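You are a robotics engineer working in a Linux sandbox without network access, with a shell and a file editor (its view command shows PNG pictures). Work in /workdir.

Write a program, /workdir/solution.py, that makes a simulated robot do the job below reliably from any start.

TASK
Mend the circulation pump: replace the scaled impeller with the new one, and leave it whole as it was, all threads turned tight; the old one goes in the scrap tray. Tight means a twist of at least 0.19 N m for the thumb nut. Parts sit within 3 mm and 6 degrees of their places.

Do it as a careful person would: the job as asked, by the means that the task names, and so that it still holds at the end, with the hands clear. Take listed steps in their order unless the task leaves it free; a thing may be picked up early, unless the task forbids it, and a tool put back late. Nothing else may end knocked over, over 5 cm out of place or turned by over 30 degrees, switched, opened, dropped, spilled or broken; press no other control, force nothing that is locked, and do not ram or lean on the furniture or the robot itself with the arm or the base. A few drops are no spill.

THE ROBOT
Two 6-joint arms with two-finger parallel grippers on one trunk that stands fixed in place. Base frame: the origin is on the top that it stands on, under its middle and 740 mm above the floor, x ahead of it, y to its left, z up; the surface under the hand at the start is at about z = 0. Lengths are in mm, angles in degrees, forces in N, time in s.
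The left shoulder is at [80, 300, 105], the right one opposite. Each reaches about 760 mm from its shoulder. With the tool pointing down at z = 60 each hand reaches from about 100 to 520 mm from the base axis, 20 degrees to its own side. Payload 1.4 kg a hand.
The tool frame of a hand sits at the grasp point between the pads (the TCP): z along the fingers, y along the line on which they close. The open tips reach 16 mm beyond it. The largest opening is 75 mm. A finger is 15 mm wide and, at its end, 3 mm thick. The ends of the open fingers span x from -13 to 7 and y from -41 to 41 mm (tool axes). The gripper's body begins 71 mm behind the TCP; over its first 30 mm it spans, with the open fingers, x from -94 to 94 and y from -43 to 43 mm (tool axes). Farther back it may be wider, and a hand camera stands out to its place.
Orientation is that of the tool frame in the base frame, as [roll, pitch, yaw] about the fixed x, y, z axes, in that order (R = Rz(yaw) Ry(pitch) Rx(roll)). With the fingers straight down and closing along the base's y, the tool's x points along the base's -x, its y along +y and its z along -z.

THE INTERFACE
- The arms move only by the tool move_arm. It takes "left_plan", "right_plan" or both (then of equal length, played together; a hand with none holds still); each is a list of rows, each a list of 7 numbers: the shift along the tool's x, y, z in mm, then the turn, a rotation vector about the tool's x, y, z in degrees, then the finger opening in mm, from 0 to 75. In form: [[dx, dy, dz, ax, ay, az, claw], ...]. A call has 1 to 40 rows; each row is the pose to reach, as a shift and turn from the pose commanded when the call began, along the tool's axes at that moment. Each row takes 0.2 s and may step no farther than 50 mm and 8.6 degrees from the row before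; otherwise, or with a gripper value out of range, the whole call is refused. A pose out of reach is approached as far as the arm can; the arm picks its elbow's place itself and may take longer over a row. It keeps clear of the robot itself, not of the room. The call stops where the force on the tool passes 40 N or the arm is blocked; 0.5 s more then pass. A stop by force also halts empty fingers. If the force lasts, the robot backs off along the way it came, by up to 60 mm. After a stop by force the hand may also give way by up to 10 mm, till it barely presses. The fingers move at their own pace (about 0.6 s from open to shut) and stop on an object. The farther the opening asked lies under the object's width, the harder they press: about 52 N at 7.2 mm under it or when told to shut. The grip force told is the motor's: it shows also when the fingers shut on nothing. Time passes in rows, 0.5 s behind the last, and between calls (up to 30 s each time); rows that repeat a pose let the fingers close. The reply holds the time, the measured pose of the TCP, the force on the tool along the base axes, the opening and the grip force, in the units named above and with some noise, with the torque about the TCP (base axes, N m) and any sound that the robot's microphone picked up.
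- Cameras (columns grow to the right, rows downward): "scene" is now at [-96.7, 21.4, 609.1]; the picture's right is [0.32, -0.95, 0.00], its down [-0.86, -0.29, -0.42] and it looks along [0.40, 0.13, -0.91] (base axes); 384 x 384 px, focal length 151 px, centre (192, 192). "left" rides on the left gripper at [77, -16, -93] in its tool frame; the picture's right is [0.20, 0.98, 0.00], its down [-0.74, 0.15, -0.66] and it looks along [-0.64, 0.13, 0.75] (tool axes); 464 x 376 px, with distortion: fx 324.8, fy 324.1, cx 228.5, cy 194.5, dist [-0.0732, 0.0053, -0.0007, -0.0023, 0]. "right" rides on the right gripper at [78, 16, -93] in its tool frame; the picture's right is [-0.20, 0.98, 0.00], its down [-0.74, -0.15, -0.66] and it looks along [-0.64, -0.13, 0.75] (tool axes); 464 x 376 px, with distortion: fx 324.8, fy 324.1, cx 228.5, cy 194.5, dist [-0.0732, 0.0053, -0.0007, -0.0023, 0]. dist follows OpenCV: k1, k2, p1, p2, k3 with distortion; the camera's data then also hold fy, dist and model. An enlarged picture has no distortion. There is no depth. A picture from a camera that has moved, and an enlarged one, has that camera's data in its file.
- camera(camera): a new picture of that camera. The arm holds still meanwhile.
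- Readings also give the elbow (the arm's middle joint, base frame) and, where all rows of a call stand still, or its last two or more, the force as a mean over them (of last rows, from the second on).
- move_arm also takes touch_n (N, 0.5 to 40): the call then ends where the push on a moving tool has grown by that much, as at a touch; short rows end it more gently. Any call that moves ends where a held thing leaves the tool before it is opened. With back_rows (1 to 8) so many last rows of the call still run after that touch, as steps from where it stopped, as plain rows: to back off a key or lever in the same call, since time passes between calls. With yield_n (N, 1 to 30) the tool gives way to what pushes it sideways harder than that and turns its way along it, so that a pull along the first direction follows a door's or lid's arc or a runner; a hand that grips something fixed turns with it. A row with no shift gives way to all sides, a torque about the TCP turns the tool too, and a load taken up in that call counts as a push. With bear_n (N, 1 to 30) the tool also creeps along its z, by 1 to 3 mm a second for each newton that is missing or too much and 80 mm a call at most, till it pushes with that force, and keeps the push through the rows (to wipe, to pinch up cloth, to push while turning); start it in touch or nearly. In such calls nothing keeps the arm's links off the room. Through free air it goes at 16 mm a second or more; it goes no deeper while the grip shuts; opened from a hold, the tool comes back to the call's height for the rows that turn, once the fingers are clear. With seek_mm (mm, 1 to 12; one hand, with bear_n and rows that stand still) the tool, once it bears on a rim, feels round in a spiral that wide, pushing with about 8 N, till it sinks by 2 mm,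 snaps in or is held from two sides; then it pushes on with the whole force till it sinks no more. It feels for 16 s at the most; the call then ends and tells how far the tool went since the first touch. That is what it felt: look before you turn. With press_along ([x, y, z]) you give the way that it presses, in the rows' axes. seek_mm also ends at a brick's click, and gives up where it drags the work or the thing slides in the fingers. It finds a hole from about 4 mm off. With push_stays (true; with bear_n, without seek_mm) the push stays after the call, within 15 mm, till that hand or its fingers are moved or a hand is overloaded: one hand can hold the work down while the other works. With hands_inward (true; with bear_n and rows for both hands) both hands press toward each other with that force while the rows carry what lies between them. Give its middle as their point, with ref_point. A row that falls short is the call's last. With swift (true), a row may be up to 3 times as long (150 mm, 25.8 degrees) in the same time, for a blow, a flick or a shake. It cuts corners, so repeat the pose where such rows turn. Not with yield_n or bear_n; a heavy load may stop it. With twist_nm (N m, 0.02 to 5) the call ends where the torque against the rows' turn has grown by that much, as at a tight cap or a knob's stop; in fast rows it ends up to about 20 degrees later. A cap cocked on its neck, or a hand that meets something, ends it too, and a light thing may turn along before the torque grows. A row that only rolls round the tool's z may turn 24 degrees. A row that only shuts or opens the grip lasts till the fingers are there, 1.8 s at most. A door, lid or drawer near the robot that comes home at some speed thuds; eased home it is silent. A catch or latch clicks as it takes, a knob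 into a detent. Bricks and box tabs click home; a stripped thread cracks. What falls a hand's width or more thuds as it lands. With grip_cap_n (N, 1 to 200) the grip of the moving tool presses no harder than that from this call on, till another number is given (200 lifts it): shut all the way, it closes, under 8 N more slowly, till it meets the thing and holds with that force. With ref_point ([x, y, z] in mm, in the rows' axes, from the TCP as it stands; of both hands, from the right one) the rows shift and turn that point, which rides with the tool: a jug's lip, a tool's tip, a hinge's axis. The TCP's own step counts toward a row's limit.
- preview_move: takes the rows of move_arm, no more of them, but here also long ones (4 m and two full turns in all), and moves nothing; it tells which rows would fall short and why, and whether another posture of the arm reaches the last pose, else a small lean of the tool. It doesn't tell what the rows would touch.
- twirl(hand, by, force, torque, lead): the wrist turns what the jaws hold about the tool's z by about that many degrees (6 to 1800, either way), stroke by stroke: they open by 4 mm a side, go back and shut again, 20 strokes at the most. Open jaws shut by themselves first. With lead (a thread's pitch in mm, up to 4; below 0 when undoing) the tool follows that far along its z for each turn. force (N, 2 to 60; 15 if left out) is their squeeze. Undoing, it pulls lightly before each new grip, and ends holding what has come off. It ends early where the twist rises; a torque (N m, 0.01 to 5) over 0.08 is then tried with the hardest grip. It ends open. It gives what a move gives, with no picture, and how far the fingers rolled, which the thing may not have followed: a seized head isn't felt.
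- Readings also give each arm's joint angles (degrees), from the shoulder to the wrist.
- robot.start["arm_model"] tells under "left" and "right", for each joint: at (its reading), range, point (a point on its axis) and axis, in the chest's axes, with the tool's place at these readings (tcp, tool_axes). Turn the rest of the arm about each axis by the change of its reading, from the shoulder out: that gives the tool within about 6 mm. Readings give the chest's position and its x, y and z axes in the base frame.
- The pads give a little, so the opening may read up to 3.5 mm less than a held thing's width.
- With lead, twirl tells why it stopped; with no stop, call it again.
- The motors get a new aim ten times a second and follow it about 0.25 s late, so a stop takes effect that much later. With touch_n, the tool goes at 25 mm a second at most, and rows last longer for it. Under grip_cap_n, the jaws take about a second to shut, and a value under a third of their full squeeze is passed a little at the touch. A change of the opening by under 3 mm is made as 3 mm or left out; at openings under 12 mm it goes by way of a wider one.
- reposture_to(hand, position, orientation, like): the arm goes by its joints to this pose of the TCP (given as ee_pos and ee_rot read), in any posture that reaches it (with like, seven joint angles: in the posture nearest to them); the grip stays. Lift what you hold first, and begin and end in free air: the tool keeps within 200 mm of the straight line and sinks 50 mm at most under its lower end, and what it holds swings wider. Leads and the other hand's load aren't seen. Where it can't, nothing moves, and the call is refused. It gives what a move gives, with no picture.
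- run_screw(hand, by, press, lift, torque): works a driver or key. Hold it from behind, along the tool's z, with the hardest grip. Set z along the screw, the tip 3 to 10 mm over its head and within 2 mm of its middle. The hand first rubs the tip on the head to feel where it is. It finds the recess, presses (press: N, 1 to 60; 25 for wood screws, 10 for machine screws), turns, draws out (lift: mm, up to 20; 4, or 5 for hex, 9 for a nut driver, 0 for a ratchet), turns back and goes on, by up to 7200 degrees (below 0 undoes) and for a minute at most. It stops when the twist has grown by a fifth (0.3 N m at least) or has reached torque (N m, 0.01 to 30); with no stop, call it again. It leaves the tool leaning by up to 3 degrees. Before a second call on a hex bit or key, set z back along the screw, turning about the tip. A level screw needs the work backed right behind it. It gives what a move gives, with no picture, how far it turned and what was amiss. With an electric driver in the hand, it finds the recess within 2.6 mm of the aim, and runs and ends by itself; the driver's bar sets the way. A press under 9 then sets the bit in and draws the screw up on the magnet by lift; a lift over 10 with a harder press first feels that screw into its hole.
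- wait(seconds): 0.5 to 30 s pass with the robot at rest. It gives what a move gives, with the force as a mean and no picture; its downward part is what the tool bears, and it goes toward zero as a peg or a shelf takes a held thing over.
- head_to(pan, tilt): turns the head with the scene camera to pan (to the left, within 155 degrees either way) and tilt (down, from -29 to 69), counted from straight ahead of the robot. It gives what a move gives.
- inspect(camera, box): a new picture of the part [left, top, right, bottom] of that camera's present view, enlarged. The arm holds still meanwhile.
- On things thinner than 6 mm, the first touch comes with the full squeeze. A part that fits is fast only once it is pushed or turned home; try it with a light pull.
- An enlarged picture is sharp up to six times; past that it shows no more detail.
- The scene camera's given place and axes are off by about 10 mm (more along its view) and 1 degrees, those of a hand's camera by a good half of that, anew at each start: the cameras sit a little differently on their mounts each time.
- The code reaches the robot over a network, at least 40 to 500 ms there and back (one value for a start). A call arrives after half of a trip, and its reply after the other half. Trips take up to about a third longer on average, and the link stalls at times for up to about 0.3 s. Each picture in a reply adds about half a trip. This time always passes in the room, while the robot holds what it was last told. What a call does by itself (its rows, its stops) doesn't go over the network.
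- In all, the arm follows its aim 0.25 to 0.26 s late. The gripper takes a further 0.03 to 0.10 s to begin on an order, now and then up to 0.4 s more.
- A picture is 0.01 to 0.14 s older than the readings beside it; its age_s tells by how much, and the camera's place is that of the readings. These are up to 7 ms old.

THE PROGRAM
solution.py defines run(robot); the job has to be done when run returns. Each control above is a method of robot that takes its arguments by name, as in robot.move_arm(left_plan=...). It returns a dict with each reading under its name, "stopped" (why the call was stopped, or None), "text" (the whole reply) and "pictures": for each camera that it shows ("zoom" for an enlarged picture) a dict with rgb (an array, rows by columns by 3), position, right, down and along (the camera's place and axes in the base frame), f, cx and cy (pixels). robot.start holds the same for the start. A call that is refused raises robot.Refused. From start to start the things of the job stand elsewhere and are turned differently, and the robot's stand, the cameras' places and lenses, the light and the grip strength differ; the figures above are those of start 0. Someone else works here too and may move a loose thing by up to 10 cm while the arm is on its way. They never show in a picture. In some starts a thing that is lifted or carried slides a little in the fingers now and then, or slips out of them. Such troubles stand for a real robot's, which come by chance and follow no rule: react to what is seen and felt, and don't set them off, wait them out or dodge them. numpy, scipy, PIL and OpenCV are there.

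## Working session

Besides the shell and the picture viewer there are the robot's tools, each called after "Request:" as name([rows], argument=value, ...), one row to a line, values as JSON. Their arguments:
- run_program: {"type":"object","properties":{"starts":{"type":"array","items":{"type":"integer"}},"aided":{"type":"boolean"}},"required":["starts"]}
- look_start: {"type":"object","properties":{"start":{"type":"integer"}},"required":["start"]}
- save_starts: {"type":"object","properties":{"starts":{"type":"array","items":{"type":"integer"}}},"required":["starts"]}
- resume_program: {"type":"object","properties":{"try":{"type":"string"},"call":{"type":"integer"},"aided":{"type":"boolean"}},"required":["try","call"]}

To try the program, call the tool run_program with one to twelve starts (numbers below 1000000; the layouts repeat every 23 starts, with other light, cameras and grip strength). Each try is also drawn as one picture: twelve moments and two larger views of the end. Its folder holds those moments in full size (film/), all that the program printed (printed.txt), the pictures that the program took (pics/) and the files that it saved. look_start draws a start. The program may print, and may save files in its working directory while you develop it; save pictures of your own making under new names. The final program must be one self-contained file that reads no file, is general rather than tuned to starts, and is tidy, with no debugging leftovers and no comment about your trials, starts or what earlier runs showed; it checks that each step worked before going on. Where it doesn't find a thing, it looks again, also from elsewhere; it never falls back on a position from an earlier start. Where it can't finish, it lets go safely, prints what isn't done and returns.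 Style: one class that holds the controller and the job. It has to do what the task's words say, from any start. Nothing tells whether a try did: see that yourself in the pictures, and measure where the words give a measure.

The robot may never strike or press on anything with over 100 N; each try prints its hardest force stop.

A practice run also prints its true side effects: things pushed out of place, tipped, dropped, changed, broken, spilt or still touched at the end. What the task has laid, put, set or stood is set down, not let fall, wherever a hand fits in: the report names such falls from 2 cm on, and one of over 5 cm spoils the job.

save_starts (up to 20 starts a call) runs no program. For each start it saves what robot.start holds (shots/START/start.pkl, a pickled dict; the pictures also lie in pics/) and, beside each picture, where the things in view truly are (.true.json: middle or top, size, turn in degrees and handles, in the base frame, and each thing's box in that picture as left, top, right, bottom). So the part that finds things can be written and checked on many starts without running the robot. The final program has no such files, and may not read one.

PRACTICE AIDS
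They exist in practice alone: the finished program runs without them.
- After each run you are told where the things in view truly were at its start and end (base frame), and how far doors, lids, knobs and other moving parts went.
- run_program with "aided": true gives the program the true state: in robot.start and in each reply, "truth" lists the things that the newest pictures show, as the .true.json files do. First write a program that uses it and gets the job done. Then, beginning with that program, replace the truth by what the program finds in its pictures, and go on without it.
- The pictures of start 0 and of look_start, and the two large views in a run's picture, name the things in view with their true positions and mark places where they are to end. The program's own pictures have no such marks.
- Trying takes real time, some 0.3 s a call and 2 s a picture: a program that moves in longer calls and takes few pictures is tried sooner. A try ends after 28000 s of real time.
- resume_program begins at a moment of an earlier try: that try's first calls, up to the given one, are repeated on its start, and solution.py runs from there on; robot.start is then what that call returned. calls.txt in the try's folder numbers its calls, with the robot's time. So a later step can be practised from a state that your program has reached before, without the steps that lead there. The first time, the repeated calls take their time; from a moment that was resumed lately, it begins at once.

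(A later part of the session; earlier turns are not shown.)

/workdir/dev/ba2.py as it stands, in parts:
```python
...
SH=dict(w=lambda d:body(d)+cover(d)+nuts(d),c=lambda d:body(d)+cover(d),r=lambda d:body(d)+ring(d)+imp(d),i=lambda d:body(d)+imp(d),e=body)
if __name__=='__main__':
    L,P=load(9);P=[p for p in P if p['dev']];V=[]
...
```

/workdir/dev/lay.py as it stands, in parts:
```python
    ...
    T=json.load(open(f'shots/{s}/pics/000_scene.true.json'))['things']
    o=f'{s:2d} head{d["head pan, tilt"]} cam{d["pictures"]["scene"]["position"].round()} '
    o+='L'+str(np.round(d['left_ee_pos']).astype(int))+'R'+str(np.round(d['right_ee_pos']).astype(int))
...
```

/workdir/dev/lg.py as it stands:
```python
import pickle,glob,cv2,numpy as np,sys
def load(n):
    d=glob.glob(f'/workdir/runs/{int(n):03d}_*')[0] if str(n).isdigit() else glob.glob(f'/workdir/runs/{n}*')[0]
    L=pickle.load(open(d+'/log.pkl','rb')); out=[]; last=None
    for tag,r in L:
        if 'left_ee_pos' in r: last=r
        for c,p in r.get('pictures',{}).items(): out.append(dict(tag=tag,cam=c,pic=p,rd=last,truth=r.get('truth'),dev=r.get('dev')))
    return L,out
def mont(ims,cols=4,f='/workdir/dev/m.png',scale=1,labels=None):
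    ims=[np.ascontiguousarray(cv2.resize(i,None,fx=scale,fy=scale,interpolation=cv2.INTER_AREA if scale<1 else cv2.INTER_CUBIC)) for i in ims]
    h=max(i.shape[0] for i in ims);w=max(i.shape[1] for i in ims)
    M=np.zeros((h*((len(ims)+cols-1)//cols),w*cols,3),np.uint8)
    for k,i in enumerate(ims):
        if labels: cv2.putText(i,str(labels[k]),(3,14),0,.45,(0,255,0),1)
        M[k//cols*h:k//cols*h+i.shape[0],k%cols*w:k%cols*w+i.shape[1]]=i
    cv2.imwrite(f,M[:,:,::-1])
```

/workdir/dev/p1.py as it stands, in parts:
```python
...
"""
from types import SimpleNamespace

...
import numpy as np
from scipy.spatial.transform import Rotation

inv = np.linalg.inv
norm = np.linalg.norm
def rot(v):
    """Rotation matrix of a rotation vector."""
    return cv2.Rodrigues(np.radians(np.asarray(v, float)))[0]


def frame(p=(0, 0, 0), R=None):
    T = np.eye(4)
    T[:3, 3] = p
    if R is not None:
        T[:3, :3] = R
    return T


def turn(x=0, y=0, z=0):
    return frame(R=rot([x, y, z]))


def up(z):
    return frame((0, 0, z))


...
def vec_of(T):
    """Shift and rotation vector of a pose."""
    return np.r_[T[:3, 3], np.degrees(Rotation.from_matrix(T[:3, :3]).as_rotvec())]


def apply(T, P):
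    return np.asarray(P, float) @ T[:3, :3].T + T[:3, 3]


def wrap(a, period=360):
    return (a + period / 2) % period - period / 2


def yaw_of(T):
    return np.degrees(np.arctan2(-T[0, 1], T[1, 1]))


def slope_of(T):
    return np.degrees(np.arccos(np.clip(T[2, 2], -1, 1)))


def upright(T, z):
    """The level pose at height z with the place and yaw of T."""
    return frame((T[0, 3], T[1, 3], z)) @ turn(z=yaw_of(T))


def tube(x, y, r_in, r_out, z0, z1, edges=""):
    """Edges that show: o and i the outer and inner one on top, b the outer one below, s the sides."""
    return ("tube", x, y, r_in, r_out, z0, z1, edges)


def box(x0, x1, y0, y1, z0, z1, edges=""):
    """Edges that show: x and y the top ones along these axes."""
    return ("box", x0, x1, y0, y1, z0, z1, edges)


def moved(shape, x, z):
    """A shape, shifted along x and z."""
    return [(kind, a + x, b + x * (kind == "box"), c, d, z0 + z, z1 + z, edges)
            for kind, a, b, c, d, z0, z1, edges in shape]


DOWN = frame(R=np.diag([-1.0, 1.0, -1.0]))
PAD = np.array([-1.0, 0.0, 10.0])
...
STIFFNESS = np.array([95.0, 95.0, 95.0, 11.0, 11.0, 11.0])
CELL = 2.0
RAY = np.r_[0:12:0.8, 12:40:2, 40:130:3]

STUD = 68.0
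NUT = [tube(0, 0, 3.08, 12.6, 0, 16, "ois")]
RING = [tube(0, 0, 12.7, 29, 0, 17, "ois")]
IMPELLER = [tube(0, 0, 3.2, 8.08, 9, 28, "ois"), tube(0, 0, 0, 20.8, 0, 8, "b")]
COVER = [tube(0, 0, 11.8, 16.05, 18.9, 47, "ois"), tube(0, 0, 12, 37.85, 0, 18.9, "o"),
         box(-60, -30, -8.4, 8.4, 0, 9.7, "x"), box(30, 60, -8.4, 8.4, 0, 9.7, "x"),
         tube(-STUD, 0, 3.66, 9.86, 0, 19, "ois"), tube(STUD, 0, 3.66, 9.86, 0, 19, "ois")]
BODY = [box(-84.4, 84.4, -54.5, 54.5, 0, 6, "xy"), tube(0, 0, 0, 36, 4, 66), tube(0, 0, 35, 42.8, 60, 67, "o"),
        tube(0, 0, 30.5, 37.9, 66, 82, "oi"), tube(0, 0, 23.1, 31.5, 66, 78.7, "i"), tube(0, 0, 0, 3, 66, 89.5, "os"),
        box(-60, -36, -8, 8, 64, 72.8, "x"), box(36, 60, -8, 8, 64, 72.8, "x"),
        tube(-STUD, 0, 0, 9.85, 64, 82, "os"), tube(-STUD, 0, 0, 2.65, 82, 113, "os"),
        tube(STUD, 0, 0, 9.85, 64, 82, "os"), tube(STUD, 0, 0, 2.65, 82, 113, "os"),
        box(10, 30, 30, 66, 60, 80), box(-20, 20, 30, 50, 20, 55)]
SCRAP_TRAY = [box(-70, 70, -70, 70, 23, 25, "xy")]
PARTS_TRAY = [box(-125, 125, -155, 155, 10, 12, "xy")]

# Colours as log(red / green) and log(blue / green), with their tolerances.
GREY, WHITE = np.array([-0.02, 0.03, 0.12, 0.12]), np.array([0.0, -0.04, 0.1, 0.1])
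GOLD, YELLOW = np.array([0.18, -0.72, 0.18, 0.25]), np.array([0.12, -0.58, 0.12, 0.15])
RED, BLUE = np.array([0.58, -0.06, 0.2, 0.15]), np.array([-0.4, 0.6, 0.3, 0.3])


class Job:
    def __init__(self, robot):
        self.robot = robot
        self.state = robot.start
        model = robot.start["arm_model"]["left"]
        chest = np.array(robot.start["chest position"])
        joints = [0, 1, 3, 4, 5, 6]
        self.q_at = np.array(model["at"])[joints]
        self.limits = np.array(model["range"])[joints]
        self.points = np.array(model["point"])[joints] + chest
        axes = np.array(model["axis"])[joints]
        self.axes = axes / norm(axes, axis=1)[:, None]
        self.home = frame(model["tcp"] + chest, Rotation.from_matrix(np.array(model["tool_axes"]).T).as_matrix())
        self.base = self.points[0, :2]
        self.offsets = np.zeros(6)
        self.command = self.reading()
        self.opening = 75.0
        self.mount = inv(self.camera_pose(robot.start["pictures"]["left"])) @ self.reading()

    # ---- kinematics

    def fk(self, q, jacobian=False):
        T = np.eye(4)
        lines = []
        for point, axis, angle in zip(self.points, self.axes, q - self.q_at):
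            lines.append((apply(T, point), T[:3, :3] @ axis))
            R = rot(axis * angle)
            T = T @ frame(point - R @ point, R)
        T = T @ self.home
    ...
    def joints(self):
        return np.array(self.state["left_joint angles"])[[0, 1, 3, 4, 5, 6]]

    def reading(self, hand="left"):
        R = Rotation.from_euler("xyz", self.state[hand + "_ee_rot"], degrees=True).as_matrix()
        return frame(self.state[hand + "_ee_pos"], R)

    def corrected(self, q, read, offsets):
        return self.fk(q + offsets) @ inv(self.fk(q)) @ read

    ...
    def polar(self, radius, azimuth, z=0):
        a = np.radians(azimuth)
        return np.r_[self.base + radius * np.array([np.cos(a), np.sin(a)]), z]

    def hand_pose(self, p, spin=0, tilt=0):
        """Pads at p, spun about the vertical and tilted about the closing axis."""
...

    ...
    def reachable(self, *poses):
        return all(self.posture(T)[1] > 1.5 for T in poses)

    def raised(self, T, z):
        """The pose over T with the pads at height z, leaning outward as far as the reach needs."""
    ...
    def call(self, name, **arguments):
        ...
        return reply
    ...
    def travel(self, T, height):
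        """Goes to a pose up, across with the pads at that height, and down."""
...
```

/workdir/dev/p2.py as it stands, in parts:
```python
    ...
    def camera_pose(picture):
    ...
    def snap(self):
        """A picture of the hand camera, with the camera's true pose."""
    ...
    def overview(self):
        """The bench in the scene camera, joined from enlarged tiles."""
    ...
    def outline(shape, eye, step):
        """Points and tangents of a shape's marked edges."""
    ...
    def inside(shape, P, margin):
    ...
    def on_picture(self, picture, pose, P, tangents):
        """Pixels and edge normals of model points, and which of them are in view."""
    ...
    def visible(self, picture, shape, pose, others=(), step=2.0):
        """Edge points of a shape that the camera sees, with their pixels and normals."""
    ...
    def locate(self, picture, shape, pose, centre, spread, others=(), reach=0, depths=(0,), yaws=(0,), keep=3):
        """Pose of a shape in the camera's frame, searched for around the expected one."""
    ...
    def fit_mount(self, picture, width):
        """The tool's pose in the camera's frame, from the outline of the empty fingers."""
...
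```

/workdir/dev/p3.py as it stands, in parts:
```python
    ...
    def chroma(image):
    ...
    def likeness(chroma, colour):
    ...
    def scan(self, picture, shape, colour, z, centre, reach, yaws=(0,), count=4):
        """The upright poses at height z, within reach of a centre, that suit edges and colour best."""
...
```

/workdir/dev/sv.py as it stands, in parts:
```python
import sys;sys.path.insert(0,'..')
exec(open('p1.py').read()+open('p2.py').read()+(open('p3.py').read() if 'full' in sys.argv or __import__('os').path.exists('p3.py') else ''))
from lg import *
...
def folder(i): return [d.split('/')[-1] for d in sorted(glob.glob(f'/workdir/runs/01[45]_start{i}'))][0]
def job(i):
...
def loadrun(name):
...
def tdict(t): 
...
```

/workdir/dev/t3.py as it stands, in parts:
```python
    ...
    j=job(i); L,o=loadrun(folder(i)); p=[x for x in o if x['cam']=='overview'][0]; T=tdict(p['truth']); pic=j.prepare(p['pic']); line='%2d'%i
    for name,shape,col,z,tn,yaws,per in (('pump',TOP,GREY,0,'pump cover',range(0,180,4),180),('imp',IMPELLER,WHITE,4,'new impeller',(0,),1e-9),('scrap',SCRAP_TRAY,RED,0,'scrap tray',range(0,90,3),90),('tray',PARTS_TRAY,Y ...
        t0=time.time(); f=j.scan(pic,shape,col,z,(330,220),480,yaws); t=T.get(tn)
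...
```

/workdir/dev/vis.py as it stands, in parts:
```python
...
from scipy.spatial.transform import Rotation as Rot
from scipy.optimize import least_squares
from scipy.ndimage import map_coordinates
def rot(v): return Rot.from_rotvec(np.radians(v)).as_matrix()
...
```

View /workdir/dev/m.png

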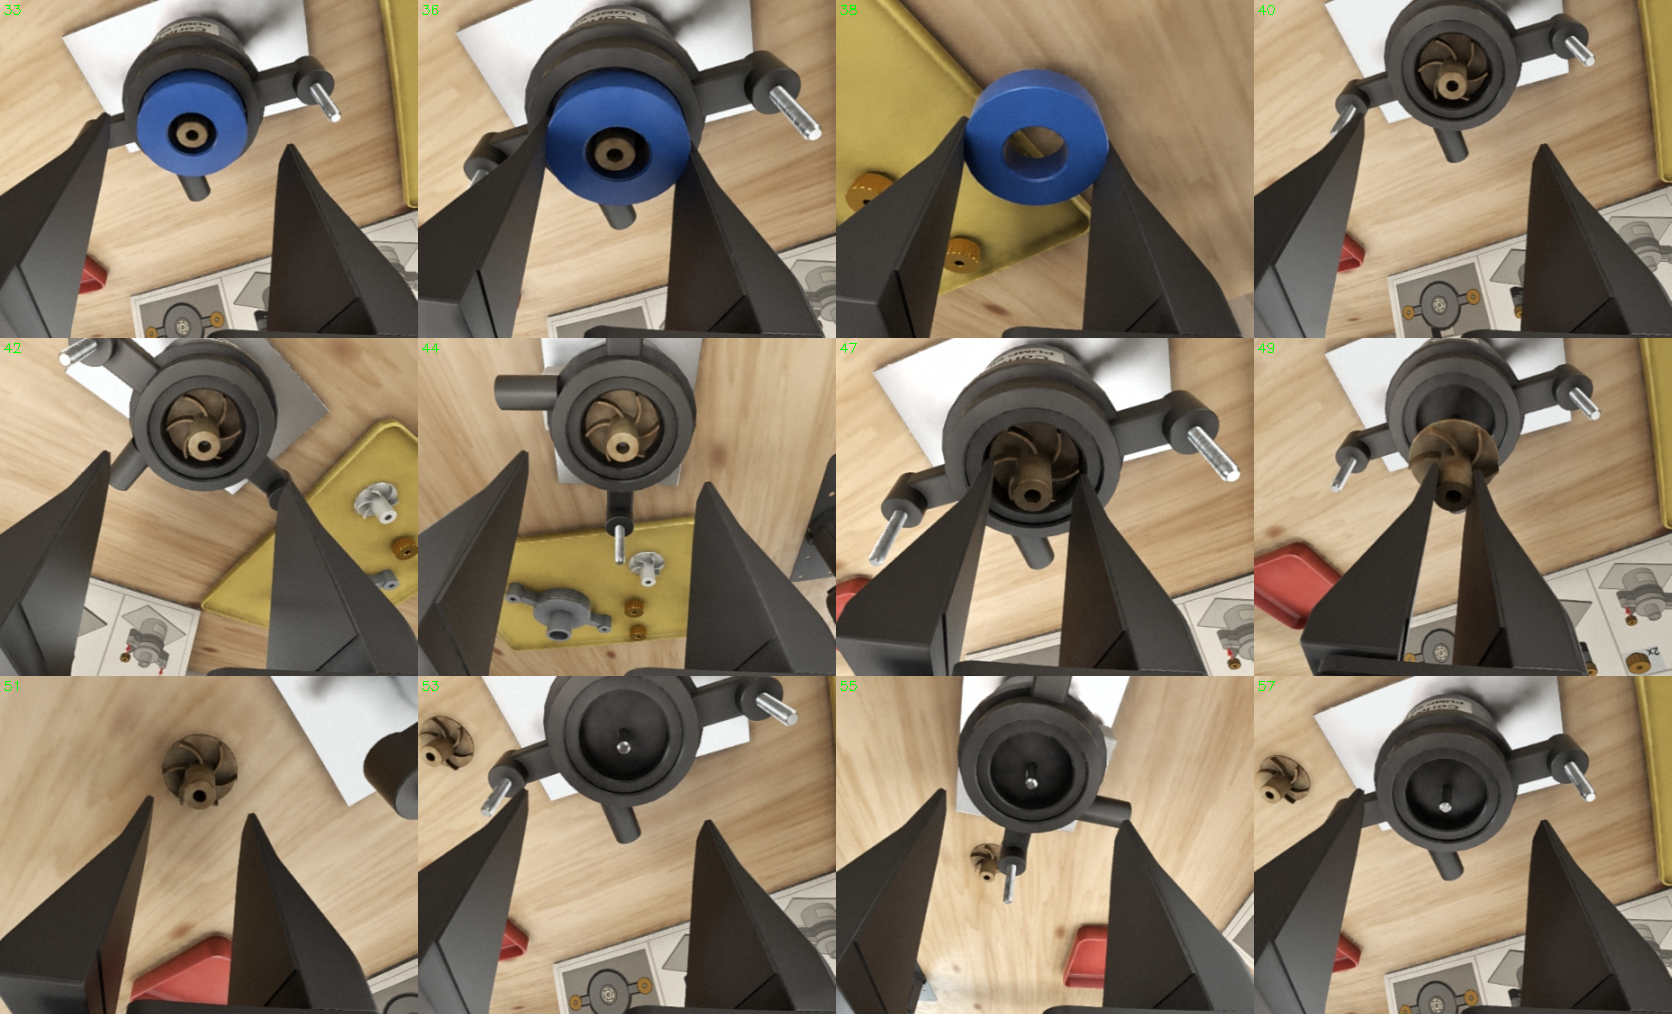

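```bash
cd /workdir/dev; python - <<'E'
s=open('p1.py').read()
s=s.replace('''        box(10, 30, 30, 66, 60, 80), box(-20, 20, 30, 50, 20, 55)]
''','''        box(10, 30, 30, 66, 60, 80), box(-30, -10, -66, -30, 60, 80)]
PUMP_TOP = BODY[:1] + moved(COVER, 0, 82) + moved(NUT, STUD, 101) + moved(NUT, -STUD, 101)
''')
s=s.replace('''RED, BLUE = np.array([0.58, -0.06, 0.2, 0.15]), np.array([-0.4, 0.6, 0.3, 0.3])
''','''RED, BLUE = np.array([0.58, -0.06, 0.2, 0.15]), np.array([-0.45, 0.55, 0.3, 0.3])
BROWN = np.array([0.22, -0.36, 0.12, 0.15])
''')
s=s.replace('''SCRAP_TRAY = [box(-70, 70, -70, 70, 23, 25, "xy")]
PARTS_TRAY = [box(-125, 125, -155, 155, 10, 12, "xy")]
''','''SCRAP_TRAY = [box(-70, 70, -70, 70, 23, 25, "xy")]
PARTS_TRAY = [box(-125, 125, -155, 155, 10, 12, "xy")]
TRAY_FLOOR = 4.0
''')
s=s.replace('''def moved(shape, x, z):''','''def walls(tray):
    """The four walls of a tray."""
    _, x0, x1, y0, y1, _, top, _ = tray[0]
    return [box(x0, x0 + 5, y0, y1, 0, top), box(x1 - 5, x1, y0, y1, 0, top),
            box(x0, x1, y0, y0 + 5, 0, top), box(x0, x1, y1 - 5, y1, 0, top)]


def moved(shape, x, z):''')
s=s.replace('''

class Job:''','''

def new_part(name, shape, colour, grip, fingers, seat, entry, x=0.0, keeps_yaw=False, force=8.0):
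    """grip is the pads' height on it; fingers its width and the openings that clear it and squeeze it.

    seat and entry are the heights of its underside at home and where it meets its guide; force is the most
    that it takes to push it home. place is "pump", "stud" (there but not home), "hand", "bench" or "scrap".
    """
    width, gape, squeeze = fingers
    return SimpleNamespace(name=name, shape=shape, colour=colour, grip=grip, width=width, gape=gape, squeeze=squeeze,
                           seat=seat, entry=entry, x=x, keeps_yaw=keeps_yaw, force=force, place="pump", pose=None,
                           height=max(solid[6] for solid in shape))


class Job:''')
s=s.replace('''        self.mount = inv(self.camera_pose(robot.start["pictures"]["left"])) @ self.reading()
''','''        self.mount = inv(self.camera_pose(robot.start["pictures"]["left"])) @ self.reading()
        self.nuts = [new_part("thumb nut", NUT, GOLD, 9.5, (24.7, 40, 20), 101, 113, x) for x in (STUD, -STUD)]
        self.cover = new_part("cover", COVER, GREY, 34, (31, 56, 24), 82, 113, keeps_yaw=True)
        self.ring = new_part("guide ring", RING, BLUE, 12, (56.7, 75, 53), 79, 82, keeps_yaw=True)
        self.old, self.new = (new_part(name, IMPELLER, colour, 22, (14.8, 36, 8), 68, 89.5, force=32)
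                              for name, colour in (("old impeller", BROWN), ("new impeller", WHITE)))
        self.new.place = "bench"
        self.parts = [*self.nuts, self.cover, self.ring, self.old, self.new]
        self.pump = self.scrap_tray = self.parts_tray = None
        self.held = self.grasp = self.first_grasp = None
''')
open('p1.py','w').write(s)
E
cat > p4.py <<'E'
    # ---- what is where

    def in_pump(self, part, z=None):
        """The pose of a part over its seat, with its underside at height z."""
        return self.pump @ frame((part.x, 0, part.seat if z is None else z))

    def assembly(self):
        """The pump's shape with the parts that are known to be home."""
        return BODY + [solid for part in self.parts if part.place == "pump" for solid in moved(part.shape, part.x, part.seat)]

    def loose(self, but=None):
        """Shapes and poses of the parts that are not home."""
        return [(part.shape, self.tool() @ self.grasp if part is self.held else part.pose) for part in self.parts
                if part.place != "pump" and part is not but and part.pose is not None]

    def headroom(self):
        """The height of a carried part's underside, or of the fingertips, that clears the pump."""
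        return max(solid[6] for solid in self.assembly()) + 10

    def relief(self, P, margin, but=None):
        """The height of the tallest thing within a margin of each point."""
        things = [(self.assembly(), self.pump), (walls(SCRAP_TRAY), self.scrap_tray), (walls(PARTS_TRAY), self.parts_tray)]
        if but is not None and but.place == "pump":
            things[0] = ([s for s in things[0][0] if s not in moved(but.shape, but.x, but.seat)], self.pump)
        things += [(part.shape, part.pose) for part in self.parts
                   if part.place not in ("pump", "hand") and part is not but and part.pose is not None]
        top = np.zeros(len(P))
        for shape, pose in things:
            local = apply(inv(upright(pose, 0)), P)
            if norm(local[:, :2], axis=1).min() < 220:
                for solid in shape:
                    local[:, 2] = solid[5]
                    hit = self.inside([solid], local, -margin)
                    top[hit] = np.maximum(top[hit], solid[6] + pose[2, 3])
        return top

    def floor_at(self, p):
        in_tray = any(self.inside(shape, apply(inv(pose), [p[0], p[1], shape[0][5] + 1]), 0)
                      for shape, pose in ((SCRAP_TRAY, self.scrap_tray), (PARTS_TRAY, self.parts_tray)))
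        return TRAY_FLOOR * in_tray

    # ---- looking

    def fit(self, picture, shape, pose, height, spread, others=(), **search):
        """Like locate, with poses in the base frame."""
        camera = inv(picture["pose"])
        others = [(other, camera @ its_pose) for other, its_pose in others]
        T, share, _ = self.locate(picture, shape, camera @ pose, (0, 0, height), spread, others, **search)
        return picture["pose"] @ T, share

    def see_pump(self, picture, spread=(4, 4, 3, 0.3, 0.3, 1), reach=16):
        """Updates the pump's pose, and with it that of the parts on its studs."""
        centre = self.pump @ up(90)
        expected = upright(centre, centre[2, 3]) @ up(-90)
        span = np.arange(-spread[2], spread[2] + 1, 3)
        T, share = self.fit(picture, self.assembly(), expected, 90, spread, self.loose(), reach=reach, depths=span,
                            yaws=(0,) if reach < 30 else (-3, 0, 3))
        if share < 0.45:
            return False
        for part in self.parts:
            if part.place in ("pump", "stud"):
                part.pose = T @ (inv(self.pump) @ part.pose if part.place == "stud" else frame((part.x, 0, part.seat)))
        self.pump = T
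        return True

    def rescan_pump(self, picture, reach=130):
        """Finds the pump in a picture where it may be well off its known place."""
        before = self.pump
        shape = [solid for solid in self.assembly() if solid[6] > 70 or solid is BODY[0]]
        for _, pose in self.scan(picture, shape, GREY, 0, before[:3, 3], reach, yaw_of(before) + np.arange(-20, 21, 4), 3):
            self.pump = pose
            if self.see_pump(picture, (12, 12, 12, 3, 3, 3), 40):
                self.pump, found = before, self.pump
                for part in self.parts:
                    if part.place == "stud":
                        part.pose = found @ inv(before) @ part.pose
                self.pump = found
                return True
        self.pump = before
        return False

    def see_held(self, picture):
        """Updates how the held part sits in the fingers."""
        part, tool = self.held, self.tool()
        T, share = self.fit(picture, part.shape, tool @ self.first_grasp, part.grip, (1.5, 1.5, 1.5, 0.6, 0.6, 1.5),
                            reach=10, depths=(-2, 0, 2), keep=2)
        if share < 0.75:
            for tip in (0, -12, 12, -25, 25):
                pose = tool @ frame(PAD) @ turn(y=tip) @ frame(-PAD) @ self.first_grasp
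                slid, its_share = self.fit(picture, part.shape, pose, part.grip, (5, 5, 5, 6, 6, 6), reach=30,
                                           depths=(-8, -4, 0, 4, 8), yaws=(-8, 0, 8) if part is self.cover else (0,), keep=2)
                if its_share > max(share + 0.1, 0.55):
                    T, share, self.first_grasp = slid, its_share, inv(tool) @ slid
        if share > 0.45:
            self.grasp = inv(tool) @ T
        return share > 0.45

    def see_part(self, part, picture, reach=14):
        """Updates the pose of a part that lies near its known place."""
        centre = part.pose @ up(part.height)
        expected = part.pose if slope_of(part.pose) > 3 else upright(centre, centre[2, 3]) @ up(-part.height)
        others = self.loose(part) + [(self.assembly(), self.pump)]
        search = dict(reach=reach, depths=(-3, 0, 3), yaws=(-4, 0, 4) if part is self.cover else (0,))
        T, share = self.fit(picture, part.shape, expected, part.height, (8, 8, 3, 0.6, 0.6, 3), others, **search)
        if share < 0.6:
            tipped, its_share = self.fit(picture, part.shape, expected, part.height, (8, 8, 6, 8, 8, 4), others, **search)
            T, share = (tipped, its_share) if its_share > share + 0.15 else (T, share)
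        if share < 0.55 or self.tint(picture, part, T) < 0.15:
            return False
        part.pose = T
        return True

    def tint(self, picture, part, pose):
        """How well the colour at a pose suits a part."""
        P = self.visible(picture, part.shape, inv(picture["pose"]) @ pose)[0] * [0.8, 0.8, 1]
        uv, _, seen = self.on_picture(picture, inv(picture["pose"]) @ pose, P, P)
        u, v = uv[seen].round().astype(int).T
        return self.likeness(self.chroma(picture["image"][v, u]), part.colour).sum() / max(1, len(u))

    def candidates(self, part, picture, centre, reach):
        """Likely poses of a loose part, leaving out those where another one is known to be."""
        yaws = np.arange(-90, 90, 5) + yaw_of(part.pose) if part is self.cover else (0,)
        taken = [pose[:2, 3] for shape, pose in self.loose(part) if shape is part.shape]
        for score, pose in self.scan(picture, part.shape, part.colour, 2, centre, reach, yaws):
            if score > 0.25 and all(norm(pose[:2, 3] - other) > 15 for other in taken):
                yield up(self.floor_at(pose[:3, 3]) - 2) @ pose @ turn(z=0 if part is self.cover else yaw_of(part.pose))

    def spot(self, part, picture, reach):
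        """Searches a hand picture for a loose part."""
        last = part.pose
        for part.pose in self.candidates(part, picture, last[:3, 3], reach):
            if self.see_part(part, picture, 20):
                return True
        part.pose = last
        return False

    def glance(self, p, back=60):
        """A picture of a place, taken from over the pump's height."""
        z = self.headroom() + 20
        radius = np.clip(self.radius(p) - back, 190, 480)
        self.travel(self.raised(self.hand_pose(self.polar(radius, self.azimuth(p), 20)), z), z)
        return self.snap()

    def search(self, part):
        """Finds a loose part that isn't at its known place: near it, then all over the bench."""
        last = part.pose
        if self.spot(part, self.glance(last[:3, 3]), 220):
            return
        for picture in self.overviews():
            part.pose = last
            for part.pose in list(self.candidates(part, picture, BENCH, 480))[:3]:
                if self.spot(part, self.glance(part.pose[:3, 3]), 60):
                    return
        for step in np.array([(-110, 0, 0), (0, 130, 0), (0, -130, 0), (110, 0, 0)]):
            part.pose = last
            if self.spot(part, self.glance(last[:3, 3] + rot([0, 0, self.azimuth(last[:3, 3])]) @ step), 260):
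                return
        raise RuntimeError(f"the {part.name} is nowhere to be seen")

    def overviews(self):
        """Overviews with the arm to either side, and then with the head turned."""
        pan, tilt = self.robot.start["head pan, tilt"]
        for azimuth, swing in ((90, 0), (-20, 0), (90, 30), (90, -30)):
            self.travel(self.hand_pose(self.polar(240, azimuth, 160)), 160)
            if abs(self.state["head pan, tilt"][0] - pan - swing) > 3:
                self.call("head_to", pan=pan + swing, tilt=tilt)
            yield self.overview()

    def align(self, picture):
        """Corrects the pose of an overview by the pump in it."""
        T, share = self.fit(picture, self.assembly(), self.pump, 60, (20, 20, 15, 1, 1, 1), reach=45, depths=(-20, -10, 0, 10, 20))
        return dict(picture, pose=self.pump @ inv(T) @ picture["pose"]) if share > 0.45 else picture

    def find_pump(self):
        """Finds the pump with the scene camera and confirms it with the hand's. Returns the overviews taken."""
        pictures, fitted = [], 0
        for picture in self.overviews():
            pictures.append(picture)
            if fitted < 0.75:
                mount, share, _ = self.fit_mount(self.snap(), 75)
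                if share > fitted:
                    self.mount, fitted = mount, share
            for score, self.pump in self.scan(picture, PUMP_TOP, GREY, 0, BENCH, 480, range(0, 180, 4), 2):
                if score > (0.33 if len(pictures) == 1 else 0.25) and fitted > 0.5:
                    if self.rescan_pump(self.glance(self.pump[:3, 3], 30), 70):
                        return pictures
        raise RuntimeError("the pump is nowhere to be seen")

    def calibrate(self):
        """Fits the offsets of the joint readings to views of the pump from several postures."""
        sightings = []
        p = self.pump[:3, 3]
        self.pump = frame(apply(self.pump, (0, 0, 90)) - [0, 0, 90]) @ turn(z=yaw_of(self.pump))
        for back, spin in ((30, 0), (0, 55), (0, 105), (70, 30), (0, -55), (0, -105), (-20, 0)):
            radius = max(self.radius(p) - back, 190)
            self.travel(self.raised(self.hand_pose(self.polar(radius, self.azimuth(p), 100), spin), 155), 155)
            picture, level = self.snap(), self.pump
            if not (self.see_pump(picture, (8, 8, 6, 2, 2, 2), 35) and len(sightings) > 2 or self.rescan_pump(picture, 50)):
                continue
            sightings.append((self.joints(), self.reading(), inv(self.pump) @ self.tool()))

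            def misses(x):
                pump = frame((x[6], x[7], 0)) @ turn(z=x[8])
                views = [vec_of(inv(self.corrected(q, read, x[:6])) @ pump @ seen) for q, read, seen in sightings]
                return np.r_[x[:6] / [1, 1, 1.5, 2.5, 2.5, 2.5], (views / np.repeat([0.8, 0.25], 3)).ravel()]

            x = least_squares(misses, np.r_[self.offsets, level[:2, 3], yaw_of(level)], loss="soft_l1", f_scale=3).x
            self.offsets, self.pump = x[:6], frame((x[6], x[7], 0)) @ turn(z=x[8])
        if len(sightings) < 3:
            raise RuntimeError("the hand camera doesn't make out the pump")
        for part in self.parts[:-1]:
            part.pose = self.in_pump(part)

    def survey(self):
        """Finds the pump, both trays and the new impeller."""
        pictures = self.find_pump()
        self.calibrate()
        best = {}
        for picture in map(self.align, chain(pictures, self.overviews())):
            for name, shape, colour, period in (("scrap", SCRAP_TRAY, RED, 90), ("parts", PARTS_TRAY, YELLOW, 180)):
                found = self.scan(picture, shape, colour, 0, BENCH, 480, range(0, period, 2), 1)[0]
                best[name] = max(best.get(name, found), found, key=lambda pair: pair[0])
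            if min(best["scrap"][0], best["parts"][0]) > 0.45:
                break
        if best["scrap"][0] < 0.4:
            raise RuntimeError("the scrap tray is nowhere to be seen")
        self.scrap_tray, self.parts_tray = best["scrap"][1], best["parts"][1]
        self.new.pose = self.parts_tray @ up(TRAY_FLOOR)
        for pose in self.candidates(self.new, picture, self.parts_tray[:3, 3], 190):
            if pose[2, 3] > 1:
                self.new.pose = pose
                break
        self.search(self.new)

E
cat > p5.py <<'E'
    # ---- planning

    def hand_fits(self, T, part):
        """Whether the open hand is reachable and free of everything but that part at a pose."""
        back = np.interp(HAND_LEVELS, [-66, -21, 15], [-70, -37, -7])
        thick = np.interp(HAND_LEVELS, [-66, -26, 16], [25, 13, 3])
        fingers = apply(T, [(x, side * (part.gape / 2 + y), z) for z, far, t in zip(HAND_LEVELS, back, thick)
                            for x in np.linspace(far, 6, 5) for y in (0, t) for side in (-1, 1)])
        body = apply(T, [(x, y, -71) for x in np.linspace(-94, 94, 11) for y in np.linspace(-43, 43, 5)])
        return ((fingers[:, 2] > self.relief(fingers, 4, part)).all() and
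                (body[:, 2] > self.relief(body, 14, part) + 6).all() and self.reachable(T))

    def grip_pose(self, part, spin, tilt, pose=None):
        """The tool's pose for gripping a part, square to its axis."""
        pose = part.pose if pose is None else pose
        centre = pose @ up(part.grip)
        return centre @ inv(upright(centre, centre[2, 3])) @ self.hand_pose(centre[:3, 3], spin, tilt)

    def seat_yaw(self, part, grasp):
        """The yaw at which a part that is held so can go into the pump, or None."""
        p = self.in_pump(part)[:3, 3]
        straight = self.azimuth(p) - yaw_of(self.in_pump(part) @ inv(grasp))
        for yaw in [0] if part.keeps_yaw else straight + SPINS:
            low, high = (self.in_pump(part, z) @ turn(z=yaw) @ inv(grasp) for z in (part.seat, self.headroom()))
            if slope_of(low @ DOWN) < 27 and self.reachable(high) and self.hand_fits(low, part):
                return yaw
        return None

    def plan_hold(self, part, goal):
        """The tool's pose in the frame of a part for taking it to a goal, or at least for lifting it."""
        p = part.pose[:3, 3]
        across = yaw_of(part.pose) + 90 - self.azimuth(p)
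        options = sorted((abs(wrap(spin - across, 180) if part is self.cover else spin) + 4 * abs(tilt) + 0.1 * abs(spin), spin, tilt)
                         for spin in SPINS for tilt in (0, 6, 12, 18, 24, 30, 36, -8, -16))
        rise = self.headroom() - p[2] if part.place in ("pump", "stud") else 30
        holds = []
        for _, spin, tilt in options:
            T = self.grip_pose(part, spin, tilt)
            if self.hand_fits(T, part) and self.reachable(up(rise) @ T):
                holds.append(inv(part.pose) @ T)
                if goal != "pump" or self.seat_yaw(part, inv(holds[-1])) is not None:
                    return holds[-1]
        if not holds:
            raise RuntimeError(f"the {part.name} is out of the hand's reach")
        return holds[0]

    def plan_parking(self, part, avoid):
        """A pose on a free place of the bench or the parts tray for the held part."""
        corners = apply(self.parts_tray, [(x, y, 0) for x in (-125, 125) for y in (-155, 155)])
        corners = sorted(corners, key=lambda p: -norm(p - self.scrap_tray[:3, 3]))[:2] + [min(corners, key=self.radius)]
        known = [self.base + (0, 90), (0, 0), *(p[:2] for p in corners),
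                 *(pose[:2, 3] for pose in (self.pump, self.scrap_tray, self.parts_tray))]
        bench = cv2.convexHull(np.array(known, np.float32))
        rim = self.outline(part.shape, np.array([1.0, 0, 1e3]), 12)[0]
        footprint = np.vstack([rim, rim * 0.5]) * [1, 1, 0]
        places = [self.polar(r, a) for r in range(215, 400, 15) for a in range(-90, 110, 4)]
        places.sort(key=lambda p: norm(p - self.pump[:3, 3]) + 0.5 * abs(self.radius(p) - 270))
        straight = -yaw_of(inv(self.grasp))
        for margin in (32, 20, 10):
            for p in places:
                if self.relief(p[None], margin + 12)[0] or any(norm(p[:2] - q[:2]) < 50 for q in avoid):
                    continue
                for spin in SPINS[:9:2] if part is self.cover else SPINS[:1]:
                    pose = frame(p + [0, 0, self.floor_at(p)]) @ turn(z=self.azimuth(p) + straight + spin)
                    under, T = apply(pose, footprint), pose @ inv(self.grasp)
                    if (all(cv2.pointPolygonTest(bench, tuple(map(float, q[:2])), False) > 0 for q in under) and
                            min(norm(under, axis=1).min() + 20, norm(under[:, :2] - self.base, axis=1).min()) > 150 and
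                            not self.relief(under, margin).any() and self.hand_fits(T, part) and self.reachable(up(40) @ T)):
                        return pose
        raise RuntimeError(f"there is no room to put the {part.name} down")

    def plan_scrapping(self, part):
        """A pose in the scrap tray for the held part, as central and as upright as the reach allows."""
        spots = [apply(self.scrap_tray, (x, y, TRAY_FLOOR)) for x in (-26, 0, 26) for y in (-26, 0, 26)]
        spots = [spots[4], min(spots, key=self.radius)]
        for lean in range(0, 45, 4):
            for p in spots:
                outward = turn(z=self.azimuth(p))
                pose = (frame(p + [0, 0, 21 * np.sin(np.radians(lean))]) @ outward @ turn(y=-lean) @
                        turn(z=-yaw_of(inv(self.grasp))))
                T = pose @ inv(self.grasp)
                if self.hand_fits(T, part) and self.reachable(up(32) @ T):
                    return pose
        raise RuntimeError("the scrap tray is out of the hand's reach")

    def plan_strokes(self, nut):
        """The tilt and the range of spin for turning a nut."""
        best = (0, 0, 0, 0)
        for tilt in (0, 6, 12, 18, 24, -8, -16):
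            first = None
            for spin in range(-115, 116, 5):
                low, high = (self.grip_pose(nut, spin, tilt, self.in_pump(nut, z)) for z in (nut.seat, nut.seat + 8))
                if self.reachable(high) and self.hand_fits(low, nut):
                    first = spin if first is None else first
                    best = max(best, (spin - first - 2 * abs(tilt), tilt, first, spin))
                else:
                    first = None
            if best[0] > 190:
                break
        if best[3] - best[2] < 40:
            raise RuntimeError("a thumb nut is out of the hand's reach")
        return best[1:]

E
python - <<'E'
s=open('/workdir/dev/p1.py').read()
s=s.replace("from types import SimpleNamespace","from itertools import chain\nfrom types import SimpleNamespace").replace("from scipy.spatial.transform","from scipy.optimize import least_squares\nfrom scipy.spatial.transform")
s=s.replace("CELL = 2.0\n","HAND_LEVELS = np.array([15.8, 8, 0, -12, -26, -45, -66])\nSPINS = np.array([0] + [side * spin for spin in range(15, 106, 15) for side in (1, -1)])\nBENCH = (330, 220)\nCELL = 2.0\n")
open('/workdir/dev/p1.py','w').write(s)
s=open('/workdir/dev/sv.py').read()
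s=s.replace("exec(open('p1.py').read()+open('p2.py').read()+(open('p3.py').read() if 'full' in sys.argv or __import__('os').path.exists('p3.py') else ''))","import glob\nexec(compile(''.join(open(f).read() for f in sorted(glob.glob('p[0-9].py'))),'all.py','exec'))\nopen('all.py','w').write(''.join(open(f).read() for f in sorted(glob.glob('p[0-9].py'))))")
open('/workdir/dev/sv.py','w').write(s)
E
cat > t5.py <<'E'
# offline planning check on true layouts
from sv import *
import time,json
def layout(i):
    j=job(i); T={}
    for s in (i,i+23):
        for f in glob.glob(f'/workdir/shots/{s}/pics/*.true.json'): T.update(tdict(json.load(open(f))['things']))
    L,o=loadrun(folder(i))
    for _,r in L: T.update(tdict(r.get('truth',[])))
    P=lambda n,z=0: frame([*T[n]['centre'][:2],z])@turn(z=T[n]['yaw'])
    j.pump=P('pump cover'); j.scrap_tray=P('scrap tray'); j.parts_tray=P('parts tray'); j.new.pose=P('new impeller',4)
    for p in j.parts[:-1]: p.pose=j.in_pump(p)
    return j,T
def desc(j,T): return 'r%3.0f s%4.0f t%2.0f'%(j.radius(apply(T,PAD)),wrap(yaw_of(T)-j.azimuth(apply(T,PAD))),slope_of(T@DOWN))
if __name__=='__main__':
  ims=[]
  for i in range(int(sys.argv[1]),int(sys.argv[2])):
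    j,T=layout(i); t0=time.time(); out='%2d r%3.0f '%(i,j.radius(j.pump[:3,3]))
    try:
        for n in j.nuts: out+=' %s'%(j.plan_strokes(n),)
        for p in (*j.nuts,j.cover,j.ring,j.old):
            h=j.plan_hold(p,'bench'); j.grasp=inv(h); out+=' |'+p.name[:3]+' '+desc(j,p.pose@h)[5:]; p.place='hand'
            p.pose=j.plan_parking(p,[]) if p is not j.old else j.plan_scrapping(p); p.place='bench'; out+=' > '+desc(j,p.pose@h)
        poses=[(p.shape,p.pose) for p in j.parts]
        out+='\n      '
        for p in (j.new,j.ring,j.cover,*j.nuts):
            h=j.plan_hold(p,'pump'); out+=' |'+p.name[:3]+' '+desc(j,p.pose@h); p.place='hand'; y=j.seat_yaw(p,inv(h))
            out+=' > '+('RELAY' if y is None else desc(j,j.in_pump(p)@turn(z=y)@h)[5:]); p.place='pump'
    except RuntimeError as e: out+=' FAIL '+str(e); poses=[]
    print(out,'%.0fs'%(time.time()-t0),flush=True)
    im=np.full((300,400,3),255,np.uint8); px=lambda q:(int((850-q[1])/3),int((780-q[0])/3))
    lf=T['leaflet']; LF=frame([*lf['centre'][:2],0])@turn(z=lf['yaw'])
    for shape,pose in poses+[(BODY,j.pump),(SCRAP_TRAY,j.scrap_tray),(PARTS_TRAY,j.parts_tray),([box(-210,210,-96,96,0,1,'xy')],LF),([tube(60,300,0,50,0,1,'o'),tube(0,0,0,55,0,1,'o')],np.eye(4))]:
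        for q in apply(pose,j.outline(shape,np.array([1,0,1e3]),2)[0]): cv2.circle(im,px(q),0,(200,0,0) if shape in(NUT,RING,COVER) else (0,0,0))
    cv2.putText(im,str(i),(4,20),0,.7,(0,100,0),2); cv2.imwrite(f'/tmp/pl{i}.png',im)
E
export OMP_NUM_THREADS=1; (python t5.py 0 12 > a.txt &  python t5.py 12 23 > b.txt; wait); cat a.txt b.txt; python -c "
from lg import *
mont([cv2.imread(f'/tmp/pl{i}.png') for i in range(23)],5)"
```

```text
 0 r248  (0, -115, 115) (0, -115, 115) |thu s   0 t 0 > r215 s   0 t 0 |thu s   0 t 0 > r260 s   0 t 0 |cov s -30 t 6 > r380 s -15 t 6 |gui s   0 t 0 > r275 s   0 t 0 |old s   0 t 0 > r385 s   0 t 0
       |new r380 s   0 t 0 > s  -0 t 0 |gui r275 s   0 t 0 > s   0 t 0 |cov r380 s -15 t 0 > s -30 t 0 |thu r215 s   0 t 0 > s   0 t 0 |thu r260 s   0 t 0 > s   0 t 0 1s
 1 r360  (0, -115, 115) (0, -115, 115) |thu s   0 t 6 > r260 s   0 t 6 |thu s   0 t 6 > r245 s   0 t 6 |cov s   0 t12 > r245 s -60 t12 |gui s   0 t 6 > r260 s   0 t 6 |old s   0 t 6 > r398 s   0 t 6
       |new r444 s  -0 t 6 > s   0 t 6 |gui r260 s   0 t 6 > s   0 t 6 |cov r245 s -60 t 6 > s   0 t 6 |thu r260 s   0 t 6 > s   0 t 6 |thu r245 s  -0 t 6 > s   0 t 6 1s
 2 r305  (0, -115, 115) (0, -115, 115) |thu s   0 t 0 > r305 s   0 t 0 |thu s   0 t 6 > r230 s   0 t 6 |cov s   0 t 6 > r215 s -30 t 6 |gui s   0 t 0 > r275 s   0 t 0 |old s   0 t 0 > r394 s   0 t 0
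       |new r374 s   0 t 0 > s  -0 t 0 |gui r275 s   0 t 0 > s   0 t 0 |cov r215 s -30 t 6 > s   0 t 6 |thu r305 s   0 t 0 > s   0 t 0 |thu r230 s  -0 t 0 > s  30 t 0 1s
 3 r333  (0, -115, 115) (6, -115, 115) |thu s   0 t 0 > r290 s   0 t 0 |thu s   0 t12 > r290 s   0 t12 |cov s  60 t12 > r215 s -45 t12 |gui s   0 t 0 > r320 s   0 t 0 |old s   0 t 6 > r309 s   0 t 6
       |new r438 s -15 t 0 > s  45 t 0 |gui r320 s   0 t 0 > s   0 t 0 |cov r215 s   0 t 0 > s 105 t 0 |thu r290 s   0 t 0 > s   0 t 0 |thu r290 s   0 t12 > s   0 t12 1s
 4 r234  (0, -115, 115) (0, -115, 115) |thu s   0 t 0 > r245 s   0 t 0 |thu s   0 t 0 > r290 s   0 t 0 |cov s -45 t 6 FAIL there is no room to put the cover down 2s
 5 r295  (0, -115, 115) (0, -115, 115) |thu s  -0 t 0 > r275 s   0 t 0 |thu s  -0 t 6 > r215 s  -0 t 6 |cov s -45 t 6 > r245 s -60 t 6 |gui s  -0 t 0 > r215 s   0 t 0 |old s  -0 t 0 > r336 s   0 t 0
       |new r426 s   0 t 0 > s   0 t 0 |gui r215 s   0 t 0 > s   0 t 0 |cov r245 s -75 t 0 > s -60 t 0 |thu r275 s   0 t 0 > s   0 t 0 |thu r215 s  15 t 0 > s  90 t 0 1s
 6 r394  (6, -115, 115) (6, -100, 100) |thu s   0 t12 > r275 s  -0 t12 |thu s   0 t12 > r275 s   0 t12 |cov s   0 t12 > r245 s -30 t12 |gui s   0 t 6 > r215 s   0 t 6 |old s   0 t12 > r347 s   0 t12
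       |new r426 s   0 t12 > s   0 t12 |gui r215 s   0 t 6 > s  -0 t 6 |cov r245 s -30 t12 > s  -0 t12 |thu r275 s   0 t12 > s   0 t12 |thu r275 s   0 t12 > s   0 t12 2s
 7 r225  (0, -115, 115) (0, -115, 115) |thu s   0 t 0 > r275 s   0 t 0 |thu s   0 t 0 > r320 s   0 t 0 |cov s  30 t 6 > r320 s   0 t 6 |gui s   0 t 0 > r395 s   0 t 0 |old s   0 t 0 > r281 s   0 t 0
       |new r213 s   0 t 0 > s   0 t 0 |gui r395 s   0 t 0 > s  -0 t 0 |cov r320 s   0 t 0 > s  30 t 0 |thu r275 s   0 t 0 > s  -0 t 0 |thu r320 s   0 t 0 > s   0 t 0 1s
 8 r255  (0, -115, 115) (0, -115, 115) |thu s   0 t 0 > r275 s   0 t 0 |thu s   0 t 0 > r215 s   0 t 0 |cov s -45 t 6 > r260 s -60 t 6 |gui s   0 t 0 > r350 s   0 t 0 |old s   0 t 0 > r319 s   0 t 0
       |new r414 s   0 t 0 > s   0 t 0 |gui r350 s   0 t 0 > s   0 t 0 |cov r260 s -60 t 0 > s -45 t 0 |thu r275 s   0 t 0 > s   0 t 0 |thu r215 s  -0 t 0 > s  -0 t 0 1s
 9 r285  (0, -115, 115) (0, -115, 115) |thu s   0 t 6 > r245 s   0 t 6 |thu s   0 t 0 > r335 s   0 t 0 |cov s  30 t 6 > r395 s   0 t 6 |gui s   0 t 0 > r305 s   0 t 0 |old s   0 t 0 > r562 s   0 t28
       |new r221 s   0 t 0 > s   0 t 0 |gui r305 s   0 t 0 > s   0 t 0 |cov r395 s   0 t 0 > s  30 t 0 |thu r245 s   0 t 0 > s  45 t 0 |thu r335 s   0 t 0 > s   0 t 0 1s
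10 r285  (0, -115, 115) (0, -115, 115) |thu s   0 t 0 > r275 s  -0 t 0 |thu s   0 t 6 > r245 s   0 t 6 |cov s -45 t 6 > r215 s -30 t 6 |gui s   0 t 0 > r335 s  -0 t 0 |old s   0 t 0 > r307 s   0 t 0
       |new r444 s   0 t 6 > s  -0 t 6 |gui r335 s  -0 t 0 > s   0 t 0 |cov r215 s -30 t 0 > s -45 t 0 |thu r275 s   0 t 0 > s  -0 t 0 |thu r245 s   0 t 0 > s  75 t 0 1s
11 r388  (12, -80, 80) (0, -115, 115) |thu s   0 t12 > r260 s   0 t12 |thu s   0 t 6 > r305 s   0 t 6 |cov s  15 t12 > r275 s -60 t12 |gui s   0 t 6 > r230 s   0 t 6 |old s   0 t12 > r368 s   0 t12
       |new r441 s   0 t12 > s   0 t12 |gui r230 s   0 t 6 > s   0 t 6 |cov r275 s -60 t12 > s  15 t12 |thu r260 s   0 t12 > s   0 t12 |thu r305 s -15 t 6 > s   0 t 6 1s
12 r305  (0, -115, 115) (0, -115, 115) |thu s   0 t 6 > r260 s   0 t 6 |thu s   0 t 0 > r275 s   0 t 0 |cov s  30 t 6 > r230 s -30 t 6 |gui s   0 t 0 > r350 s   0 t 0 |old s   0 t 0 > r380 s   0 t 0
       |new r480 s   0 t12 > s   0 t12 |gui r350 s  -0 t 0 > s  -0 t 0 |cov r230 s -30 t 6 > s  30 t 6 |thu r260 s   0 t 0 > s  75 t 0 |thu r275 s   0 t 0 > s   0 t 0 1s
13 r370  (0, -115, 115) (6, -115, 115) |thu s   0 t 6 > r275 s   0 t 6 |thu s   0 t12 > r260 s   0 t12 |cov s -15 t12 > r215 s -45 t12 |gui s   0 t 6 > r335 s   0 t 6 |old s   0 t 6 > r368 s   0 t 6
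       |new r421 s   0 t 0 > s 105 t 0 |gui r335 s   0 t 6 > s   0 t 6 |cov r215 s -45 t12 > s -15 t12 |thu r275 s   0 t 6 > s   0 t 6 |thu r260 s   0 t12 > s   0 t12 1s
14 r312  (0, -115, 115) (6, -115, 115) |thu s   0 t 0 > r275 s  -0 t 0 |thu s   0 t 6 > r275 s  -0 t 6 |cov s  60 t12 > r215 s   0 t12 |gui s   0 t 0 > r365 s   0 t 0 |old s   0 t 0 > r366 s   0 t 0
       |new r568 s   0 t30 > RELAY |gui r365 s   0 t 0 > s   0 t 0 |cov r215 s  30 t 0 > s  90 t 0 |thu r275 s   0 t 0 > s   0 t 0 |thu r275 s   0 t 6 > s   0 t 6 2s
15 r344  (0, -115, 115) (0, -115, 115) |thu s   0 t 6 > r275 s   0 t 6 |thu s   0 t 6 > r215 s   0 t 6 |cov s   0 t12 > r380 s -30 t12 |gui s   0 t 0 > r305 s   0 t 0 |old s   0 t 6 > r539 s   0 t22
       |new r214 s   0 t 0 > s  75 t 0 |gui r305 s   0 t 0 > s   0 t 0 |cov r380 s -15 t 6 > s  15 t 6 |thu r275 s  -0 t 0 > s 105 t 0 |thu r215 s   0 t 0 > s  75 t 0 1s
16 r189  (0, -115, 115) (0, -115, 115) |thu s   0 t 0 > r350 s  -0 t 0 |thu s   0 t 0 > r380 s  -0 t 0 |cov s -15 t 6 > r395 s   0 t 6 |gui s   0 t 0 > r215 s   0 t 0 |old s   0 t 0 > r222 s   0 t 0
       |new r327 s   0 t 0 > s   0 t 0 |gui r215 s   0 t 0 > s   0 t 0 |cov r395 s   0 t 0 > s -15 t 0 |thu r350 s   0 t 0 > s   0 t 0 |thu r380 s   0 t 0 > s   0 t 0 2s
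17 r198  (0, -115, 115) (0, -115, 115) |thu s  -0 t 0 > r260 s   0 t 0 |thu s   0 t 0 > r305 s   0 t 0 |cov s -30 t 6 > r335 s   0 t 6 |gui s   0 t 0 > r260 s  -0 t 0 |old s   0 t 0 > r337 s   0 t 0
       |new r389 s  -0 t 0 > s   0 t 0 |gui r260 s   0 t 0 > s   0 t 0 |cov r335 s   0 t 0 > s -30 t 0 |thu r260 s   0 t 0 > s  -0 t 0 |thu r305 s   0 t 0 > s   0 t 0 1s
18 r322  (0, -115, 115) (6, -115, 115) |thu s   0 t 0 > r275 s   0 t 0 |thu s   0 t 6 > r245 s  -0 t 6 |cov s -45 t12 > r230 s -15 t12 |gui s   0 t 0 > r215 s  -0 t 0 |old s   0 t 0 > r360 s  -0 t 0
       |new r392 s   0 t 0 > s   0 t 0 |gui r215 s   0 t 0 > s   0 t 0 |cov r230 s -15 t 6 > s -45 t 6 |thu r275 s   0 t 0 > s   0 t 0 |thu r245 s -15 t 6 > s   0 t 6 1s
19 r289  (0, -115, 115) (0, -115, 115) |thu s   0 t 0 > r275 s   0 t 0 |thu s   0 t 6 > r275 s   0 t 6 |cov s -30 t 6 > r230 s -60 t 6 |gui s   0 t 0 > r350 s   0 t 0 |old s   0 t 0 > r300 s   0 t 0
       |new r448 s   0 t 6 > s   0 t 6 |gui r350 s   0 t 0 > s   0 t 0 |cov r230 s -60 t 0 > s -30 t 0 |thu r275 s  -0 t 0 > s  -0 t 0 |thu r275 s   0 t 0 > s  75 t 0 1s
20 r394  (0, -115, 115) (18, -65, 65) |thu s   0 t 6 > r275 s   0 t 6 |thu s   0 t18 > r335 s  -0 t18 |cov s -45 t18 > r215 s   0 t18 |gui s   0 t 6 > r245 s   0 t 6 |old s   0 t12 > r368 s   0 t12
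       |new r399 s   0 t12 > s   0 t12 |gui r245 s  -0 t 6 > s   0 t 6 |cov r215 s   0 t12 > s -45 t12 |thu r275 s  15 t 0 > s  75 t 0 |thu r335 s   0 t18 > s   0 t18 3s
21 r353  (0, -115, 115) (6, -115, 115) |thu s   0 t 6 > r260 s   0 t 6 |thu s   0 t 6 > r230 s   0 t 6 |cov s -15 t12 > r260 s -60 t12 |gui s   0 t 6 > r230 s   0 t 6 |old s   0 t 6 > r367 s   0 t 6
       |new r423 s   0 t 0 > s  90 t 0 |gui r230 s   0 t 6 > s   0 t 6 |cov r260 s -60 t 6 > s -15 t 6 |thu r260 s  15 t 0 > s  90 t 0 |thu r230 s   0 t 6 > s   0 t 6 1s
22 r315  (0, -115, 115) (6, -115, 115) |thu s   0 t 0 > r290 s   0 t 0 |thu s  -0 t12 > r260 s  -0 t12 |cov s -60 t12 > r260 s -60 t12 |gui s   0 t 0 > r380 s   0 t 0 |old s   0 t 0 > r372 s  -0 t 0
       |new r504 s   0 t18 > s   0 t18 |gui r380 s   0 t 0 > s   0 t 0 |cov r260 s -90 t 0 > s -90 t 0 |thu r290 s   0 t 0 > s   0 t 0 |thu r260 s   0 t 8 > s 105 t 8 1s
```

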